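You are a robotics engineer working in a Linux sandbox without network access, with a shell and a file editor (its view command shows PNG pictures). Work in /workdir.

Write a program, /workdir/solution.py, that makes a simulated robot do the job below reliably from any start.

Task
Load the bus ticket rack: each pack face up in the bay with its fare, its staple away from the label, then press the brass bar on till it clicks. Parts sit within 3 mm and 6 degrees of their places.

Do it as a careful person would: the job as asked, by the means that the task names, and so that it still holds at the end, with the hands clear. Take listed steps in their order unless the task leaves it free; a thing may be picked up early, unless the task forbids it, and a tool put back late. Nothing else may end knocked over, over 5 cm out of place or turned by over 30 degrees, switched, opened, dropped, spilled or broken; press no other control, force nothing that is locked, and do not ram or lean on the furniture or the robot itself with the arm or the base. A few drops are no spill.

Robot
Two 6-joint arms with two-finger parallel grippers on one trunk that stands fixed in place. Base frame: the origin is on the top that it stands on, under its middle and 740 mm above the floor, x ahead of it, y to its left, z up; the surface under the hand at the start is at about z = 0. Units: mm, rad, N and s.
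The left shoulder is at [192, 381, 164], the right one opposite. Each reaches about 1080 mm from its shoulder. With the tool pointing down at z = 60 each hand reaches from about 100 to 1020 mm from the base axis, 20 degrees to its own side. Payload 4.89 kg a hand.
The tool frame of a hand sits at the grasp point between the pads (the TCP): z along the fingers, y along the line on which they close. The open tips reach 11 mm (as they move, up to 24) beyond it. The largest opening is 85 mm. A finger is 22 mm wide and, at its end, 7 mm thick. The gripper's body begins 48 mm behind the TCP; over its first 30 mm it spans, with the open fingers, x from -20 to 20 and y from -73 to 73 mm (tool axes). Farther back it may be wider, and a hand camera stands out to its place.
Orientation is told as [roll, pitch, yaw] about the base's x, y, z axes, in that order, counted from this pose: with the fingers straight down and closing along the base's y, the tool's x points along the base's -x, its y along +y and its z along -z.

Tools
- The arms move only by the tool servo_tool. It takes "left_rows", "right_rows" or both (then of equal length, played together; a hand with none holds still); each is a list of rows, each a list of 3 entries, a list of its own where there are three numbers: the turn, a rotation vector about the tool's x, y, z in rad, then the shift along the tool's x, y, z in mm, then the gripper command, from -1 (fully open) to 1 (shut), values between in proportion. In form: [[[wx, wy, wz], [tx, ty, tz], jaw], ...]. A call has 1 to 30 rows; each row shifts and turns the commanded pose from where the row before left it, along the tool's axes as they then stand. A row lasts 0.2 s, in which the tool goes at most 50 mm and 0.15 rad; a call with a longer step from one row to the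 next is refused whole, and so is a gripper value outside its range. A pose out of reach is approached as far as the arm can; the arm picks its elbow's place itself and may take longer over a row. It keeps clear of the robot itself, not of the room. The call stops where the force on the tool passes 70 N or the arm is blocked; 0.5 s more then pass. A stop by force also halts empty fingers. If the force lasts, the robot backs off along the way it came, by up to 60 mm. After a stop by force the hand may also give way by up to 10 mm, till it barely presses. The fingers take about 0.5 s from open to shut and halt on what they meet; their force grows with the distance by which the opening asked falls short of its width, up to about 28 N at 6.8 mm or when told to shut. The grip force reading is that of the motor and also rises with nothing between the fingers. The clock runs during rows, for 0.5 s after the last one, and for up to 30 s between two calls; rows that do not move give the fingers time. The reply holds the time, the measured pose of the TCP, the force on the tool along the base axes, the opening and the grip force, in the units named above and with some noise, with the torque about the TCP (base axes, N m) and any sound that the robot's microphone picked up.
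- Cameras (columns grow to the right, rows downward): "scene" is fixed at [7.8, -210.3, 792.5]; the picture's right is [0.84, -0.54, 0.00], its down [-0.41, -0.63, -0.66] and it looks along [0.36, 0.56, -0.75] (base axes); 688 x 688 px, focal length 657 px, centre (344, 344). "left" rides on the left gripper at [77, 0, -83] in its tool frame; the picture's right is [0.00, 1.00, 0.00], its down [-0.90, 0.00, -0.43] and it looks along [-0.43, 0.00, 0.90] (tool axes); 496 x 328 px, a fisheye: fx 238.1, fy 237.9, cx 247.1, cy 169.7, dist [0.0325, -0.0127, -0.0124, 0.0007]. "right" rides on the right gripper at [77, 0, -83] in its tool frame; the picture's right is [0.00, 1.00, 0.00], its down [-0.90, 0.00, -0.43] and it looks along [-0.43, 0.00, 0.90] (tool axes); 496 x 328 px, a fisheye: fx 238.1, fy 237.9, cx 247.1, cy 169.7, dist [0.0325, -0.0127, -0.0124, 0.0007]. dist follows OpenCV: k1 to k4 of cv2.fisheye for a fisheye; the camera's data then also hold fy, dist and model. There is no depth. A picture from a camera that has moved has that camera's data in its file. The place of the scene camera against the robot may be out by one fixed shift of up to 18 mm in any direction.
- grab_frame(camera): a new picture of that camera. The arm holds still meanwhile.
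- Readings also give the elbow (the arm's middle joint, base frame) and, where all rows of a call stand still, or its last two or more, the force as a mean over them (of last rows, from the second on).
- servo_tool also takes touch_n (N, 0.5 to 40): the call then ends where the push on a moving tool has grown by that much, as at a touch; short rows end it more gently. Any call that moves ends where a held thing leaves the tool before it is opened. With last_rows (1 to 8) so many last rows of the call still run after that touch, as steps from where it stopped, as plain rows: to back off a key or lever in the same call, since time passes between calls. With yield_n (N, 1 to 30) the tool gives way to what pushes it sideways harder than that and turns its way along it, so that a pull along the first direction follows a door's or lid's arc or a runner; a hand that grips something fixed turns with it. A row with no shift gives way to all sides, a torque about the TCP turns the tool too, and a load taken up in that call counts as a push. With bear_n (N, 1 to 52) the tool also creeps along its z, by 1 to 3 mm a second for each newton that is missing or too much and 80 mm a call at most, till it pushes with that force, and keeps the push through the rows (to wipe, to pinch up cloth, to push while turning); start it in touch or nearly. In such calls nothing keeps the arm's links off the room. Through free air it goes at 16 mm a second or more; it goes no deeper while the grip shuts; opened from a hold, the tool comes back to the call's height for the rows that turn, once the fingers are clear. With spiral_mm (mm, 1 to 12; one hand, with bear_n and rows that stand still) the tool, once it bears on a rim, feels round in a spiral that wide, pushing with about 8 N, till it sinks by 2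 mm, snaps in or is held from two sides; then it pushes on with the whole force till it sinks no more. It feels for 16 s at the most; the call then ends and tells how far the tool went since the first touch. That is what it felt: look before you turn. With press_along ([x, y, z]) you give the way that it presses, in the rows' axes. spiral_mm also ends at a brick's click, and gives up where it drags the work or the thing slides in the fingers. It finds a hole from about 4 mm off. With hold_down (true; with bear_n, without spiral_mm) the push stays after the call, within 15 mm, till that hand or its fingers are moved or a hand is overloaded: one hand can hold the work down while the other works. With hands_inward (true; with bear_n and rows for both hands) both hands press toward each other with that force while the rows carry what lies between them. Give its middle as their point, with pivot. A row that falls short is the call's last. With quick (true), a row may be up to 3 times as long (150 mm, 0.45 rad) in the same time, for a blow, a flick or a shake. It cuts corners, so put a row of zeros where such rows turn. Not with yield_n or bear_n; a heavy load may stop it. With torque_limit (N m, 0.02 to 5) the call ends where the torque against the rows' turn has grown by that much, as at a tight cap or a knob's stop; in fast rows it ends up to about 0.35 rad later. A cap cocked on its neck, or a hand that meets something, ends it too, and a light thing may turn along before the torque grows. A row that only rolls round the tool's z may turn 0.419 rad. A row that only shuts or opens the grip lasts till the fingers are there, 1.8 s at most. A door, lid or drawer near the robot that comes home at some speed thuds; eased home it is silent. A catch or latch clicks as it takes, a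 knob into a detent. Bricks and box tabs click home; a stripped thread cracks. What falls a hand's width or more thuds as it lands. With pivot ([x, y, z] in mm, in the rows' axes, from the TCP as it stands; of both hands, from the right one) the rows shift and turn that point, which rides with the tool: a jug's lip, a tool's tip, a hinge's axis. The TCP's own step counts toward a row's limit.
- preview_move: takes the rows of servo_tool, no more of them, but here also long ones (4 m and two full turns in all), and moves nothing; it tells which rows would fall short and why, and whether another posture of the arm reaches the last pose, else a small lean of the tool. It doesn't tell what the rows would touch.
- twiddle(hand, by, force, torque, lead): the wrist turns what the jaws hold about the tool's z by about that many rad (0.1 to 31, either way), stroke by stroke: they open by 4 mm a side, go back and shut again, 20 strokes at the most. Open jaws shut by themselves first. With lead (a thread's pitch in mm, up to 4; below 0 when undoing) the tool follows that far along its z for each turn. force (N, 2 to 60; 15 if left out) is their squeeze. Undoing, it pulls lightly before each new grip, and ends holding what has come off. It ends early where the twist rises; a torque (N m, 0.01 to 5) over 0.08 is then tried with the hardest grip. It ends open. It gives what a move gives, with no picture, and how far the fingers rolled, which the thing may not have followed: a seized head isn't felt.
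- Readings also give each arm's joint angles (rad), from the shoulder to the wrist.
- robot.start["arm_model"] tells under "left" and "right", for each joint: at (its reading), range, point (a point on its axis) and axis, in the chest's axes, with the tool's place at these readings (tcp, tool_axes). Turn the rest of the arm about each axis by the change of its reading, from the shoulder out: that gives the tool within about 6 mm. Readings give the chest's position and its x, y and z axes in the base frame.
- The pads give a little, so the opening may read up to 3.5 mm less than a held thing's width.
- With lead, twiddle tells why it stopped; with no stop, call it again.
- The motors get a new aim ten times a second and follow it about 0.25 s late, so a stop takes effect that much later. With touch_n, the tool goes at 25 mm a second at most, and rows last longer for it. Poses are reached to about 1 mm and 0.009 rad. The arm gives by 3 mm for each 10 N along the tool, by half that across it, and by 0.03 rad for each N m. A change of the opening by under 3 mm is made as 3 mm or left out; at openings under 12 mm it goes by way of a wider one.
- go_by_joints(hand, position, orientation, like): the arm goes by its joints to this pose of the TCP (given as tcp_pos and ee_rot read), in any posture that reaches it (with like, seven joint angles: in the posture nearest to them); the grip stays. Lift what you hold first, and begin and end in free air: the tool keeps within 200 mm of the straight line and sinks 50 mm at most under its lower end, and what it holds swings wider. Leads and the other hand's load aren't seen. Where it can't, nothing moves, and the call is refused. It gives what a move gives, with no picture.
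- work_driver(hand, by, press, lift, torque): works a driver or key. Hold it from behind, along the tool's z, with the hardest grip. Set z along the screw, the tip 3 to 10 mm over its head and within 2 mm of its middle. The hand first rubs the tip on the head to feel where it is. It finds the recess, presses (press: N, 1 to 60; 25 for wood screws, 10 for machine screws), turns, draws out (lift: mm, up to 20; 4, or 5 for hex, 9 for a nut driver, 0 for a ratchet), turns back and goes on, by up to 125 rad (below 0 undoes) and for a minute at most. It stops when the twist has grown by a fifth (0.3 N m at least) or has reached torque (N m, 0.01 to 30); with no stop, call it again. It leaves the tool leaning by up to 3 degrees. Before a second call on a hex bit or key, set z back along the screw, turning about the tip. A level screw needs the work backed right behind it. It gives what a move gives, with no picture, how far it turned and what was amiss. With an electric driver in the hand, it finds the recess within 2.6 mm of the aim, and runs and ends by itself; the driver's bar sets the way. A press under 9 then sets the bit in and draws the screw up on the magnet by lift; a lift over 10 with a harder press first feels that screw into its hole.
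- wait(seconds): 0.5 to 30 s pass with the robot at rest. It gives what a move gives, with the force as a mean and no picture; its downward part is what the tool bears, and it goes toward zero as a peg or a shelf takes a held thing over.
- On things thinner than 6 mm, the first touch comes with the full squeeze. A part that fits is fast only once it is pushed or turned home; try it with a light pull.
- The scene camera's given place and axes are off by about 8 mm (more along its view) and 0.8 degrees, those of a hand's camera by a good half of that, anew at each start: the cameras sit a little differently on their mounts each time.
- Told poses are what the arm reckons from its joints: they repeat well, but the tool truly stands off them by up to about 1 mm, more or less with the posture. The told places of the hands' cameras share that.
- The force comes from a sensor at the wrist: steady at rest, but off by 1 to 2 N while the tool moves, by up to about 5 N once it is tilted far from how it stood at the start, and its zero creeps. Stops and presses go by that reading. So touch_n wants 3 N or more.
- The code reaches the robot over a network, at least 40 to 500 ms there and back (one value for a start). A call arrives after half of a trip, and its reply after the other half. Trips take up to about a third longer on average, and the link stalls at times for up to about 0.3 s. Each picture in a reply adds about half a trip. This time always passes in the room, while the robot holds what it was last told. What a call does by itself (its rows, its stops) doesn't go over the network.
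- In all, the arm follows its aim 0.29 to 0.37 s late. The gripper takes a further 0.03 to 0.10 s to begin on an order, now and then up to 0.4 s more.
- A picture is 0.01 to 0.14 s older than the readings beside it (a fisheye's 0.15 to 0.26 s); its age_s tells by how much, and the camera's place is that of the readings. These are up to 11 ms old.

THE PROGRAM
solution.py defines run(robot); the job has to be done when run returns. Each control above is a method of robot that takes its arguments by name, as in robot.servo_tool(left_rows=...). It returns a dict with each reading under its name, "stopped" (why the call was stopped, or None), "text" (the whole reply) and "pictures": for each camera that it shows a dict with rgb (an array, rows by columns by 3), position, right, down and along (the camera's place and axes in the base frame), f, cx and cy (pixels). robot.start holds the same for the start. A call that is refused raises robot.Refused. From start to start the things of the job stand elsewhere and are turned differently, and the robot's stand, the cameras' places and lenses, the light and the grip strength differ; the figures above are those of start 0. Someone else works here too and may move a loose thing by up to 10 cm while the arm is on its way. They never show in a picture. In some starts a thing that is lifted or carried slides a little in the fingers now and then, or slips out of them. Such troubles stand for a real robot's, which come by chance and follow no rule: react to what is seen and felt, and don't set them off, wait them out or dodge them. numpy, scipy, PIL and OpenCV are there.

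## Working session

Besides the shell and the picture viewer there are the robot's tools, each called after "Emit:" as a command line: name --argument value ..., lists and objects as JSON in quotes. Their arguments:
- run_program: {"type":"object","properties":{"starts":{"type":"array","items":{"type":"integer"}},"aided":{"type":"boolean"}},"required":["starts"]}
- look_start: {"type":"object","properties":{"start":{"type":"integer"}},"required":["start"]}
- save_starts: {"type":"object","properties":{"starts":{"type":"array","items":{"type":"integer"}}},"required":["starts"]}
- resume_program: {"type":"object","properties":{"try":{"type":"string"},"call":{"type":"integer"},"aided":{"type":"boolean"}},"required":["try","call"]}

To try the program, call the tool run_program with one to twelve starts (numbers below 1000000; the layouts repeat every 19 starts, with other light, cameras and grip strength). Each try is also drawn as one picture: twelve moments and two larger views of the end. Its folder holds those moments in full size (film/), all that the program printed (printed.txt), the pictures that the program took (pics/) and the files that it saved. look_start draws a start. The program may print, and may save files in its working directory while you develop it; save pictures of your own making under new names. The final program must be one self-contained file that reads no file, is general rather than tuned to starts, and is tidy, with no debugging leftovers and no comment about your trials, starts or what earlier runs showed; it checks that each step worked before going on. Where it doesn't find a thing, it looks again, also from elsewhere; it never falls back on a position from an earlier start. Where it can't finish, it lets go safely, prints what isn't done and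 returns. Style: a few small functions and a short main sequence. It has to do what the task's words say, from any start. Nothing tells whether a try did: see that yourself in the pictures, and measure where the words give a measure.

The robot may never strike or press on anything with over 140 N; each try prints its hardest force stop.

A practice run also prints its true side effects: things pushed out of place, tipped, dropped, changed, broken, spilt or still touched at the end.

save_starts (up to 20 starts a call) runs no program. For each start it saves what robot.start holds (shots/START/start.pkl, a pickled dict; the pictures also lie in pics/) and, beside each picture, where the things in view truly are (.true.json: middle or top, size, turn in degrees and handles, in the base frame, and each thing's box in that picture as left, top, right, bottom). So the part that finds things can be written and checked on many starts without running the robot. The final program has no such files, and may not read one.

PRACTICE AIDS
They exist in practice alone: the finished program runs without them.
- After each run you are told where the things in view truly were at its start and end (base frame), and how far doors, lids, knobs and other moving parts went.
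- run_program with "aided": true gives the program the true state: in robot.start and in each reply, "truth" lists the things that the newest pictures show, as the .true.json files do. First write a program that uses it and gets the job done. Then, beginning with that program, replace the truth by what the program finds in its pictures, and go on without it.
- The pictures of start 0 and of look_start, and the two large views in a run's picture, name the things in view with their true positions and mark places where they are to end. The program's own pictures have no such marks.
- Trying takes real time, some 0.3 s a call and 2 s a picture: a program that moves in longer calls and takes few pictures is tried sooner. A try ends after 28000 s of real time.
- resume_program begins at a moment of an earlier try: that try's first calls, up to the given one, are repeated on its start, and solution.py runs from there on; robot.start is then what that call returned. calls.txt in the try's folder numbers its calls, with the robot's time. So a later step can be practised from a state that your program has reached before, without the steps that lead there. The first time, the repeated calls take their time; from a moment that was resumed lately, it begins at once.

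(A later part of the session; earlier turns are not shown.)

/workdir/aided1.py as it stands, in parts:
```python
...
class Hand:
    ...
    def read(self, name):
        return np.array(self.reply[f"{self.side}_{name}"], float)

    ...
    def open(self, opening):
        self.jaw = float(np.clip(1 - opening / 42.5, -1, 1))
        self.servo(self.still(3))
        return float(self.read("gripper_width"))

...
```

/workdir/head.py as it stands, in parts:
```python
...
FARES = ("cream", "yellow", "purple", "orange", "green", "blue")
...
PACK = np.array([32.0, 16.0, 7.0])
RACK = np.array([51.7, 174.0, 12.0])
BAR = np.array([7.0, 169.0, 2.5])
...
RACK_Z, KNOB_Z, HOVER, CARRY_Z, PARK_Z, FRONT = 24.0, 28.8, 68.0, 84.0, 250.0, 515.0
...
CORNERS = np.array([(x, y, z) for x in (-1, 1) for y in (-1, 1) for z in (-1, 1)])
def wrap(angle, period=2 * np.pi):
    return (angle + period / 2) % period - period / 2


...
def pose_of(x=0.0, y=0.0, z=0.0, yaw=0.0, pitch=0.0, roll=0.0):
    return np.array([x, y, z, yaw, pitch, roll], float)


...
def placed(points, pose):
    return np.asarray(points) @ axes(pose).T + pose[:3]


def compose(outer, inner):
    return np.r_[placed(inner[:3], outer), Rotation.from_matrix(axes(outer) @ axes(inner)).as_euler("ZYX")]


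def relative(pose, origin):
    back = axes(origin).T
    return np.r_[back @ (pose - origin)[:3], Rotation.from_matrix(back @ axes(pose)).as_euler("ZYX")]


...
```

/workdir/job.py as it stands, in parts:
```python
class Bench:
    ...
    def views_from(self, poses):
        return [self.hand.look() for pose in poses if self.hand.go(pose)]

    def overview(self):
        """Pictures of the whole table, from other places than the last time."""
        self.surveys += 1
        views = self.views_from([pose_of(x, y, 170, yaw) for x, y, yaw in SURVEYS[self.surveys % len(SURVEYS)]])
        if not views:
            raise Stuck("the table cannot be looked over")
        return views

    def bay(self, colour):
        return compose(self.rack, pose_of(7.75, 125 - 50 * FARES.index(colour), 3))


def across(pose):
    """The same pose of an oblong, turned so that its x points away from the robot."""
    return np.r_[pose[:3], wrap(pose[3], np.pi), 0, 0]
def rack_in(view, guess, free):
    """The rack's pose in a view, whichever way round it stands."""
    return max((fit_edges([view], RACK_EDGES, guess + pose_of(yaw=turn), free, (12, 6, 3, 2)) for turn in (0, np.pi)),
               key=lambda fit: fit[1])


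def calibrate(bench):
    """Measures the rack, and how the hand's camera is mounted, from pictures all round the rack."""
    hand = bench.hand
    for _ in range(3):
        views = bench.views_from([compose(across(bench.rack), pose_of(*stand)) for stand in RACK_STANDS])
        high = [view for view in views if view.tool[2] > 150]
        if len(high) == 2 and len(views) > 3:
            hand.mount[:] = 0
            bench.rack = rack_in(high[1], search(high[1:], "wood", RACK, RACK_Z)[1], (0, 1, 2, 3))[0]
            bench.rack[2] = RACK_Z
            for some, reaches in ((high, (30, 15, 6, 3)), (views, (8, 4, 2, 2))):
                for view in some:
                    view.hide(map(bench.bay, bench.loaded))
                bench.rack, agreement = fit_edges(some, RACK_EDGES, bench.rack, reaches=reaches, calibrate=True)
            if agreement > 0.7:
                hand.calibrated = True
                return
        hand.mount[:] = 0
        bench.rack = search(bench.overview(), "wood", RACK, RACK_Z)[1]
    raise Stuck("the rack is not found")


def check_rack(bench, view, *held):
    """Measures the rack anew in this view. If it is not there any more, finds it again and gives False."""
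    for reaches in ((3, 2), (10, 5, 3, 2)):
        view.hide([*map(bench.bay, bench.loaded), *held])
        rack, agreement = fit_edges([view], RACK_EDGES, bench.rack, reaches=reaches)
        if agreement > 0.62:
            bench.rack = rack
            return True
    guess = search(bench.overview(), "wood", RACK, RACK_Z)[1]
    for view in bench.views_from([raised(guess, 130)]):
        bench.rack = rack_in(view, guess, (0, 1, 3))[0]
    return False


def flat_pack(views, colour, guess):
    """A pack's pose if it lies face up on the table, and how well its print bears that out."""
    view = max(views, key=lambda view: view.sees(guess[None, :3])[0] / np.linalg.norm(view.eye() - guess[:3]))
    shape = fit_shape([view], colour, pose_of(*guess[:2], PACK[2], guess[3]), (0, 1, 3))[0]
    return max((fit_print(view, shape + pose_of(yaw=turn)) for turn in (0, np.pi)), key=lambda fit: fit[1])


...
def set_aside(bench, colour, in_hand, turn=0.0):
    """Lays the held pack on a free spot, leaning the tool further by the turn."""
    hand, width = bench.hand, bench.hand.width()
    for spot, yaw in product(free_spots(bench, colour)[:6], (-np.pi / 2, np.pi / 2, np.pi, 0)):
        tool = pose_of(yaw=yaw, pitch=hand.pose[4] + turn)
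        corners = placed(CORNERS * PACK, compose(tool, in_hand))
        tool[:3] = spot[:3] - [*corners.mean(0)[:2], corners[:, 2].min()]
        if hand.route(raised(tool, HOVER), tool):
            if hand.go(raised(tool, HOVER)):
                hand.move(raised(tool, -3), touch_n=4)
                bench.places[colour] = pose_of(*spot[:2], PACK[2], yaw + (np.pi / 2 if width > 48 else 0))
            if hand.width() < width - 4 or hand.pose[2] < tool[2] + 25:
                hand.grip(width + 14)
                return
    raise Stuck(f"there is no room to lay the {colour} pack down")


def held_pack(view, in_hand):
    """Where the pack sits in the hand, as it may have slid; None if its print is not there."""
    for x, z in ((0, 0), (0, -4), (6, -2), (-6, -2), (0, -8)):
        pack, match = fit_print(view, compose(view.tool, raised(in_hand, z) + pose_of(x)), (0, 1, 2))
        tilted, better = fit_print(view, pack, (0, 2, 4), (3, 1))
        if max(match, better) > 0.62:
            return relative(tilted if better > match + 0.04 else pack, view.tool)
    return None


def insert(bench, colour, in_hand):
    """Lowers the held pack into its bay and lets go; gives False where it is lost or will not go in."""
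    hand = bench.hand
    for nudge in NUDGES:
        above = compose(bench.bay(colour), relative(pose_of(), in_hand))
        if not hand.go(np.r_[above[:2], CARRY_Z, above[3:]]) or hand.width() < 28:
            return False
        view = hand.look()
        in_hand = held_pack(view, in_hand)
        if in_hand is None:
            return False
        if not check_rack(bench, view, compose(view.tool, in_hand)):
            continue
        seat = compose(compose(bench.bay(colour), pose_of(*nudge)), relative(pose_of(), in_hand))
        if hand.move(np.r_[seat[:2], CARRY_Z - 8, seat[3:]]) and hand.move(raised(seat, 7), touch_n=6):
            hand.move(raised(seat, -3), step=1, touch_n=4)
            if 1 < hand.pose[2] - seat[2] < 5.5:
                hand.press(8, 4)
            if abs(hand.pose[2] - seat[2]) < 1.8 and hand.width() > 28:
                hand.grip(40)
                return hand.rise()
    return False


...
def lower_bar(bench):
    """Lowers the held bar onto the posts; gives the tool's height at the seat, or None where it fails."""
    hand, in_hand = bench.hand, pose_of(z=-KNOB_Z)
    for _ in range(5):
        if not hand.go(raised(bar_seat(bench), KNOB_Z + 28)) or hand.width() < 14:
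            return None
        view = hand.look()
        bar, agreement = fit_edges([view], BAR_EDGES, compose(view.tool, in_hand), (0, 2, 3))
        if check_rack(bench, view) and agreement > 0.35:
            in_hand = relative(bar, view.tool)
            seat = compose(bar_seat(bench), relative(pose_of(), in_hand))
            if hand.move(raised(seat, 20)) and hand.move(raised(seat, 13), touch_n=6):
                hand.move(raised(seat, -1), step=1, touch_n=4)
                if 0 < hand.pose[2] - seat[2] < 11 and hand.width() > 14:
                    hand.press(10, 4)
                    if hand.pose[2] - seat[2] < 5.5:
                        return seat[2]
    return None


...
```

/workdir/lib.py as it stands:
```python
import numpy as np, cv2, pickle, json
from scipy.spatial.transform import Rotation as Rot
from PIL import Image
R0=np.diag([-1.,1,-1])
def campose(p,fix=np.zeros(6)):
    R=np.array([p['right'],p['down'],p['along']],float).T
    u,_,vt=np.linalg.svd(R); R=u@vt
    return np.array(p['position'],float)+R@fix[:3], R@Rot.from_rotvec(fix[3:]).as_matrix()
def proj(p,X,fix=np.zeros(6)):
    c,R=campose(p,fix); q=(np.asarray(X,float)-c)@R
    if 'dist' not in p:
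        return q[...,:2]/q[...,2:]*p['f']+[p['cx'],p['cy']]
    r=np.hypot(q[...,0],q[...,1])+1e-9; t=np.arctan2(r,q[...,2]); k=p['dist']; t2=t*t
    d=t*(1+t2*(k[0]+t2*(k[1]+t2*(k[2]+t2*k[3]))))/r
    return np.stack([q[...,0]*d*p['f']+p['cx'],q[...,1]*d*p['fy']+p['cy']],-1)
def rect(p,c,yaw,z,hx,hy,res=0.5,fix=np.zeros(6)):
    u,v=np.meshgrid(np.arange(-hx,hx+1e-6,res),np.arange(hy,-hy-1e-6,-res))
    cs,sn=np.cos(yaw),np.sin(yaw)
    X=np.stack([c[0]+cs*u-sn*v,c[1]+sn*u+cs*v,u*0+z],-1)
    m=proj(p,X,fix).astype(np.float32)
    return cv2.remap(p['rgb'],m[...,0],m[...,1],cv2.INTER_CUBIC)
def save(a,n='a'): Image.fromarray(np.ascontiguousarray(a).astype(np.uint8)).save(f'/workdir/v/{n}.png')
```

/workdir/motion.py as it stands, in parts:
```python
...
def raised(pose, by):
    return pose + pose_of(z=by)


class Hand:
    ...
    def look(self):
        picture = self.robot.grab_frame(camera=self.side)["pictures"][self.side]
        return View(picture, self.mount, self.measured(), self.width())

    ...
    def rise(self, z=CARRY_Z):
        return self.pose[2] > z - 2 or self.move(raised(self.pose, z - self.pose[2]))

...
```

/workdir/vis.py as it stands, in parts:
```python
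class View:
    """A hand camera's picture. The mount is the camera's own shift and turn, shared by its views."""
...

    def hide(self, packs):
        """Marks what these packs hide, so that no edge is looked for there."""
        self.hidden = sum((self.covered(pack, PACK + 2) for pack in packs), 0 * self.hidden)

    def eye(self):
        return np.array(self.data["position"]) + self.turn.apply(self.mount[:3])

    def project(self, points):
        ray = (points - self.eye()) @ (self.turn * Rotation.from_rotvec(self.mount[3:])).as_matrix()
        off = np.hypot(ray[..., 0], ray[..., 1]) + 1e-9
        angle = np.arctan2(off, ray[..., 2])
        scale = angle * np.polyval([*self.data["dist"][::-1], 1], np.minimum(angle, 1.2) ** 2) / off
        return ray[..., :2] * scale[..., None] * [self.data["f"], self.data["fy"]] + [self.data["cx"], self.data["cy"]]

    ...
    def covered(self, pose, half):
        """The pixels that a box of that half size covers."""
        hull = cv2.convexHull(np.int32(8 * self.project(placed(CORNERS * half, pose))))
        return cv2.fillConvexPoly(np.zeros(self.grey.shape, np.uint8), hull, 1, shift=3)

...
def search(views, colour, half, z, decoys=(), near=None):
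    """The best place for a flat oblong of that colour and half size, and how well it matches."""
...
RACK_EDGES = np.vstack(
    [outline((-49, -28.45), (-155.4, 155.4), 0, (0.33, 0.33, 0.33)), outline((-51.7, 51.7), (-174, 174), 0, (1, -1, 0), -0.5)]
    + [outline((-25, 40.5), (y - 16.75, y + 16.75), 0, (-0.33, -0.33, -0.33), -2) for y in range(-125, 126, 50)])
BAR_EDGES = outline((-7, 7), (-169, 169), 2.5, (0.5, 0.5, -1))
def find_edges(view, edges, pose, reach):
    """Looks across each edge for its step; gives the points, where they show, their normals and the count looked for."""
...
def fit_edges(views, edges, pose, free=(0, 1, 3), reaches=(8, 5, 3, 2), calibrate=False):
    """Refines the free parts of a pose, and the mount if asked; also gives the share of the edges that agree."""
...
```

```bash
cd /workdir && sed -n 76,214p runs/009_start20/trace.txt | grep -v "search\|fit_edges\|check_rack\|look\|approach\|flat_pack\|'touch_n': 6" | cut -c1-150; awk '/check_bays/{f=1} f' runs/009_start20/trace.txt | sed -n 70,200p | grep -v search | cut -c1-150 | head -50
```

```text
168    no route (141.7 241.9 96.3 -107.6)
168   plan_grasp -> [(141.7 241.9 28.3 72.4),32.00,0.00]
181  take -> True
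190   held_pack -> (0.2 0.1 -21.0 180.0)
198   servo {'touch_n': 4} (375.1 378.6 48.8 -178.1 0.2 -0.1) [-0.6, 0.1, 1.0] 31.9 touch
202  insert cream -> True
202  in_bay cream -> True
202 load_pack cream -> None
205   plan_grasp -> [(228.7 268.9 28.3 -77.8),32.00,0.00]
218   plan_grasp -> [(228.9 268.2 28.3 -77.9),32.00,0.00]
230  take -> True
237   held_pack -> (-0.4 -0.4 -20.9 -0.0 0.0 -0.0)
244   servo {'touch_n': 4} (376.8 328.6 48.5 1.6 -0.1 -0.1) [-0.6, -0.4, 1.1] 31.9 touch
248  insert yellow -> True
248  in_bay yellow -> True
248 load_pack yellow -> None
251    no route (168.4 348.9 96.3 -170.8)
251    no route (168.4 348.9 96.3 9.2)
255    no route (168.4 348.9 90.8 99.2)
255    no route (168.4 348.9 90.8 -80.8)
259   plan_grasp -> [(183.3 351.3 27.7 -170.8 -20.1 0.0),32.00,0.00]
270    no route (168.5 349.0 96.3 -170.8)
270    no route (168.5 349.0 96.3 9.2)
276    no route (168.5 349.0 90.8 99.2)
276    no route (168.5 349.0 90.8 -80.8)
280   plan_grasp -> [(183.4 351.4 27.7 -170.8 -20.1 0.0),32.00,0.00]
290  take -> True
308   servo {'touch_n': 4} (169.8 14.7 28.0 -90.0 -20.0 0.0) [0.4, -0.4, 3.3] 31.9 touch
310  set_aside orange -> None
314   plan_grasp -> [(170.0 0.0 28.3 -90.0),32.00,0.00]
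317   plan_grasp -> [(168.9 -0.5 28.3 -89.6),32.00,0.00]
329  take -> True
336   held_pack -> (-0.5 -0.2 -21.1 -0.0 0.0 -0.0)
344   servo {'touch_n': 4} (379.7 228.4 48.4 1.9 -0.1 0.0) [-0.3, 0.0, 1.3] 31.9 touch
348  insert orange -> True
348  in_bay orange -> True
348 load_pack orange -> None
409   calibrate -> None
416    no route (259.4 457.8 96.3 -11.3)
416    no route (259.4 457.8 96.3 168.7)
420    no route (259.4 457.8 90.8 -101.3)
420    no route (259.4 457.8 90.8 78.7)
424    no route (244.6 460.8 95.7 -11.3 -20.1 -0.0)
424   plan_grasp -> [(274.1 454.9 27.7 -11.3 20.1 0.0),32.00,0.00]
430    no route (260.9 457.6 96.3 -11.0)
430    no route (260.9 457.6 96.3 169.0)
436    no route (260.9 457.6 90.8 -101.0)
436    no route (260.9 457.6 90.8 79.0)
439    no route (246.1 460.4 95.7 -11.0 -20.1 -0.0)
439   plan_grasp -> [(275.6 454.7 27.7 -11.0 20.1 0.0),32.00,0.00]
451  take -> True
461   servo {'touch_n': 4} (171.4 -15.6 28.1 -89.9 20.0 -0.3) [-0.1, 0.4, 1.4] 31.9 touch
464  set_aside blue -> None
467   plan_grasp -> [(170.0 0.0 28.3 -90.0),32.00,0.00]
470   plan_grasp -> [(171.9 -0.6 28.3 -89.4),32.00,0.00]
482  take -> True
488   held_pack -> (0.3 -0.2 -20.6 -0.0 0.0 -0.0)
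496   servo {'touch_n': 4} (382.5 128.5 48.2 1.3 0.1 -0.1) [0.1, 0.5, 0.7] 31.9 touch
500  insert blue -> True
500  in_bay blue -> True
500 load_pack blue -> None
504  in_bay cream -> True
504  in_bay yellow -> True
504  in_bay purple -> True
508  in_bay orange -> True
508  in_bay green -> True
508  in_bay blue -> True
508 check_bays -> None
644   fit_edges -> [(393.8 253.4 65.2 1.6 0.0 0.2),0.66]
644    fit_edges -> [(371.9 253.3 24.0 1.7),0.55]
644    fit_edges -> [(371.9 253.2 24.0 1.7),0.54]
654    look 57 (300.3 -20.3 169.5 90.1 -0.3 0.1)
657    look 58 (299.7 129.6 169.6 90.1 -0.2 -0.1)
660    look 59 (309.6 279.7 169.6 90.1 -0.2 -0.1)
668    servo {} (293.0 321.2 172.6 69.6 0.3 1.6) [0.9, 0.3, 0.8] 0.0 stopped in row 4 (left hand): the held thing left the tool; the commanded pose is
668   check_rack -> False
674  lower_bar -> None
682   look 60 (393.3 253.9 120.5 1.7 0.0 -0.1)
682   fit_edges -> [(289.9 486.0 2.5 -42.6),0.95]
696   look 61 (289.9 485.9 90.0 -42.6 -0.1 0.0)
696   fit_edges -> [(282.0 477.0 2.5 -42.1),0.93]
696  approach_bar -> (282.0 477.0 2.5 -42.1)
707   servo {'touch_n': 6} (281.6 476.5 51.0 -42.1 -0.1 0.0) [0.5, -0.2, 0.8] 36.1 
710  take -> False
716   look 62 (281.4 476.2 120.4 -42.1 -0.1 0.0)
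716   fit_edges -> [(282.2 476.9 2.5 -42.1),0.91]
716  approach_bar -> (282.2 476.9 2.5 -42.1)
726   servo {'touch_n': 6} (282.1 477.3 50.1 -42.1 -0.1 0.0) [0.1, -0.5, 0.8] 36.1 
730  take -> False
735   look 63 (281.8 476.8 120.4 -42.1 0.4 0.0)
735   fit_edges -> [(282.2 477.0 2.5 -42.0),0.92]
735  approach_bar -> (282.2 477.0 2.5 -42.0)
746   servo {'touch_n': 6} (282.1 476.9 50.1 -42.1 -0.1 0.0) [1.0, -0.3, 1.7] 36.1 
750  take -> False
756   look 64 (282.1 476.5 120.3 -42.1 -0.1 0.0)
756   fit_edges -> [(282.1 477.2 2.5 -42.1),0.94]
756  approach_bar -> (282.1 477.2 2.5 -42.1)
766   servo {'touch_n': 6} (282.6 477.4 50.4 -42.1 -0.1 0.0) [0.6, -0.2, 0.8] 36.1 
769  take -> False
775   look 65 (282.3 476.4 120.2 -42.1 0.4 0.2)
775   fit_edges -> [(282.2 477.4 2.5 -42.1),0.89]
775  approach_bar -> (282.2 477.4 2.5 -42.1)
785   servo {'touch_n': 6} (282.1 477.7 50.0 -42.1 -0.1 0.2) [0.8, 0.8, 0.9] 36.1 
789  take -> False
795   look 66 (282.2 477.4 119.6 -42.1 0.3 -0.2)
795   fit_edges -> [(282.2 477.1 2.5 -42.1),0.94]
795  approach_bar -> (282.2 477.1 2.5 -42.1)
804   servo {'touch_n': 6} (282.2 477.4 49.1 -41.6 -0.2 -0.1) [1.1, -0.3, 0.8] 36.1 
808  take -> False
```

```bash
cd /workdir && python3 - <<'E'
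s=open('vis.py').read()
a=s.index("    def hide(self, packs):"); b=s.index("    def eye(self)")
s=s[:a]+'''    def hide(self, boxes):
        """Marks what these boxes (pose, half size) hide, so that no edge is looked for there."""
        self.hidden = sum((self.covered(pose, half + 2) for pose, half in boxes), 0 * self.hidden)

'''+s[b:]
s=s.replace('''        hull = cv2.convexHull(np.int32(8 * self.project(placed(CORNERS * half, pose))))
''','''        rim = CORNERS[:, None] * half * [[1, share, 1] for share in (1, 0.6, 0.2)]
        hull = cv2.convexHull(np.int32(8 * self.project(placed(rim.reshape(-1, 3), pose))))
''')
open('vis.py','w').write(s)
s=open('job.py').read()
s=s.replace('''        return compose(self.rack, pose_of(7.75, 125 - 50 * FARES.index(colour), 3))
''','''        return compose(self.rack, pose_of(7.75, 125 - 50 * FARES.index(colour), 3))

    def boxes(self):
        return [(self.bay(colour), PACK) for colour in self.loaded]
''')
s=s.replace("view.hide(map(bench.bay, bench.loaded))","view.hide(bench.boxes())")
a=s.index("def check_rack("); b=s.index("def flat_pack(")
s=s[:a]+'''def check_rack(bench, view, *held):
    """Measures the rack anew in this view. If it is not there any more, finds it again and gives False."""
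    for reaches in ((3, 2), (10, 5, 3, 2)):
        view.hide([*bench.boxes(), *held])
        rack, agreement = fit_edges([view], RACK_EDGES, bench.rack, reaches=reaches)
        if agreement > 0.62:
            bench.rack = rack
            return True
    bench.hand.rise(190)
    view = bench.hand.look()
    rack, agreement = rack_in(view, search([view], "wood", RACK, RACK_Z)[1], (0, 1, 3))
    if agreement < 0.55:
        guess = search(bench.overview(), "wood", RACK, RACK_Z)[1]
        rack = next((rack_in(view, guess, (0, 1, 3))[0] for view in bench.views_from([raised(guess, 140)])), guess)
    bench.rack = rack
    return False


'''+s[b:]
s=s.replace("check_rack(bench, view, compose(view.tool, in_hand))","check_rack(bench, view, (compose(view.tool, in_hand), PACK))")
s=s.replace("bench.places[colour] = pose_of(*spot[:2], PACK[2], yaw + (np.pi / 2 if width > 48 else 0))","bench.places[colour] = compose(tool, in_hand)")
s=s.replace('''        bar, agreement = fit_edges([view], BAR_EDGES, compose(view.tool, in_hand), (0, 2, 3))
        if check_rack(bench, view) and agreement > 0.35:
            in_hand = relative(bar, view.tool)
''','''        bar = compose(view.tool, in_hand)
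        bar[3] = search([view], "brass", BAR, bar[2], near=bar)[1][3]
        bar, agreement = fit_edges([view], BAR_EDGES, bar, (0, 2, 3), (12, 6, 3, 2))
        if agreement > 0.4 and check_rack(bench, view, (bar, BAR)):
            in_hand = relative(bar, view.tool)
''')
s=s.replace("return relative(tilted if better > match + 0.04 else pack, view.tool)","return raised(relative(tilted if better > match + 0.04 else pack, view.tool), -0.4)")
open('job.py','w').write(s)
E
cat > ds.py <<'E'
import pickle,glob,os,numpy as np
from PIL import Image
def load(run):
    log=pickle.load(open(f'/workdir/runs/{run}/log.pkl','rb'))
    fs=sorted((f for f in glob.glob(f'/workdir/runs/{run}/pics/*.png') if not os.path.basename(f).startswith('000')),key=lambda f:int(os.path.basename(f).split('_')[0]))
    if len(fs)!=len(log): print('pics',len(fs),'log',len(log)); fs=fs[-len(log):]
    for e,f in zip(log,fs):
        e['pic']=dict(e['pic'],rgb=np.array(Image.open(f).convert('RGB'))); e['file']=f
    return log
RUNS=['006_start0']+[f'008_start{s}' for s in (19,20,22,30,32,36)]
E
cat > dv.py <<'E'
exec(''.join(open(f'/workdir/{n}.py').read() for n in('head','vis','motion','job')))
from ds import load,RUNS
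from lib import save
import pickle
def views(run):
    L=load(run); M={'left':np.zeros(6),'right':np.zeros(6)}
    for e in L:
        s=e['side']; r=e['reply']
        if 'mount' in e: M[s][:]=e['mount']
        e['v']=View(e['pic'],M[s],np.r_[r[s+'_tcp_pos'],r[s+'_ee_rot'][::-1]],r[s+'_gripper_width'])
    return L,M
def true(e,n):
    t=e['truth'][n]; return pose_of(*t['centre'],wrap(np.radians(t['yaw']+90)))
def show(p): return np.r_[p[:3],np.degrees(p[3:])].round(2).tolist()
def calibrated(run):
    L,M=views(run)
    if run in RUNS:
        m=pickle.load(open('/workdir/v/mounts.pkl','rb'))[run]
        for s in M: M[s][:]=m[s]
    return L
def diff(a,b): d=a-b; d[3:]=wrap(d[3:]); return d
def sheet(L,idx,cols=3,k=1):
    ims=[L[i]['pic']['rgb'] if np.isscalar(i) else i for i in idx]
    while len(ims)%cols: ims.append(ims[0]*0)
    save(cv2.resize(np.vstack([np.hstack(ims[i:i+cols]) for i in range(0,len(ims),cols)]),None,fx=k,fy=k))
def drawbox(v,pose,half,im=None,col=(255,0,255)):
    im=v.data['rgb'].copy() if im is None else im
    for i,a in enumerate(CORNERS):
        for b in CORNERS[:i]:
            if np.abs(a-b).sum()==2: cv2.polylines(im,[np.int32(8*v.project(placed(np.linspace(a,b,8)*half,pose)))],False,col,1,cv2.LINE_AA,3)
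    return im
E
cat > t.py <<'E'
from dv import *
L=calibrated('009_start20')
rack=pose_of(370.8,253.1,24,np.radians(1.7))
bays=[(compose(rack,pose_of(7.75,125-50*i,3)),PACK) for i in range(6)]
ims=[]
for i in (34,35,37,44,50,56):
    v=L[i]['v']; held=[]
    if i>35:
        bar=compose(v.tool,pose_of(z=-KNOB_Z)); s,p=search([v],'brass',BAR,bar[2],near=bar); bar[3]=p[3]
        bar,a=fit_edges([v],BAR_EDGES,bar,(0,2,3),(12,6,3,2)); print(i,round(s,2),show(relative(bar,v.tool)),round(a,2),L[i]['truth']['keeper bar']['centre']); held=[(bar,BAR)]
    v.hide(bays+held); r,a=fit_edges([v],RACK_EDGES,rack,reaches=(3,2)); print('   rack',show(r),round(a,2),L[i]['truth']['ticket rack']['centre'])
    im=v.data['rgb'].copy(); im[v.hidden>0]//=2
    pts,seen,n,_=find_edges(v,RACK_EDGES,r,2); miss=np.sum((seen-v.project(placed(pts,r)))*n,1)
    for (x,y),m in zip(seen.round().astype(int),miss): im[y,x]=(0,255,255) if abs(m)<1 else (255,0,255)
    ims.append(im)
sheet(L,ims,2,1.5)
E
python3 t.py
```

```text
   rack [372.15, 253.06, 24.0, 1.68, 0.0, 0.0] 0.95 [371.0, 253.0, 23.0]
   rack [372.49, 253.47, 24.0, 1.76, 0.0, 0.0] 0.95 [371.0, 253.0, 23.0]
37 0.73 [-0.19, 0.01, -28.35, 0.12, 0.0, 0.0] 0.73 [394.0, 254.0, 74.0]
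   rack [371.93, 253.25, 24.0, 1.71, 0.0, 0.0] 0.77 [371.0, 253.0, 23.0]
44 0.75 [0.35, -0.01, -28.29, 0.12, 0.0, -0.0] 0.68 [393.0, 254.0, 74.0]
   rack [372.48, 253.32, 24.0, 1.48, 0.0, 0.0] 0.71 [371.0, 253.0, 23.0]
50 0.74 [-3.38, 0.13, -28.72, -12.64, 0.03, -0.0] 0.6 [392.0, 254.0, 74.0]
   rack [372.28, 253.32, 24.0, 1.66, 0.0, 0.0] 0.85 [371.0, 253.0, 23.0]
56 0.71 [0.32, -0.01, -28.56, -0.0, -0.0, 0.0] 0.67 [393.0, 254.0, 74.0]
   rack [371.96, 253.26, 24.0, 1.65, 0.0, 0.0] 0.77 [371.0, 253.0, 23.0]
```

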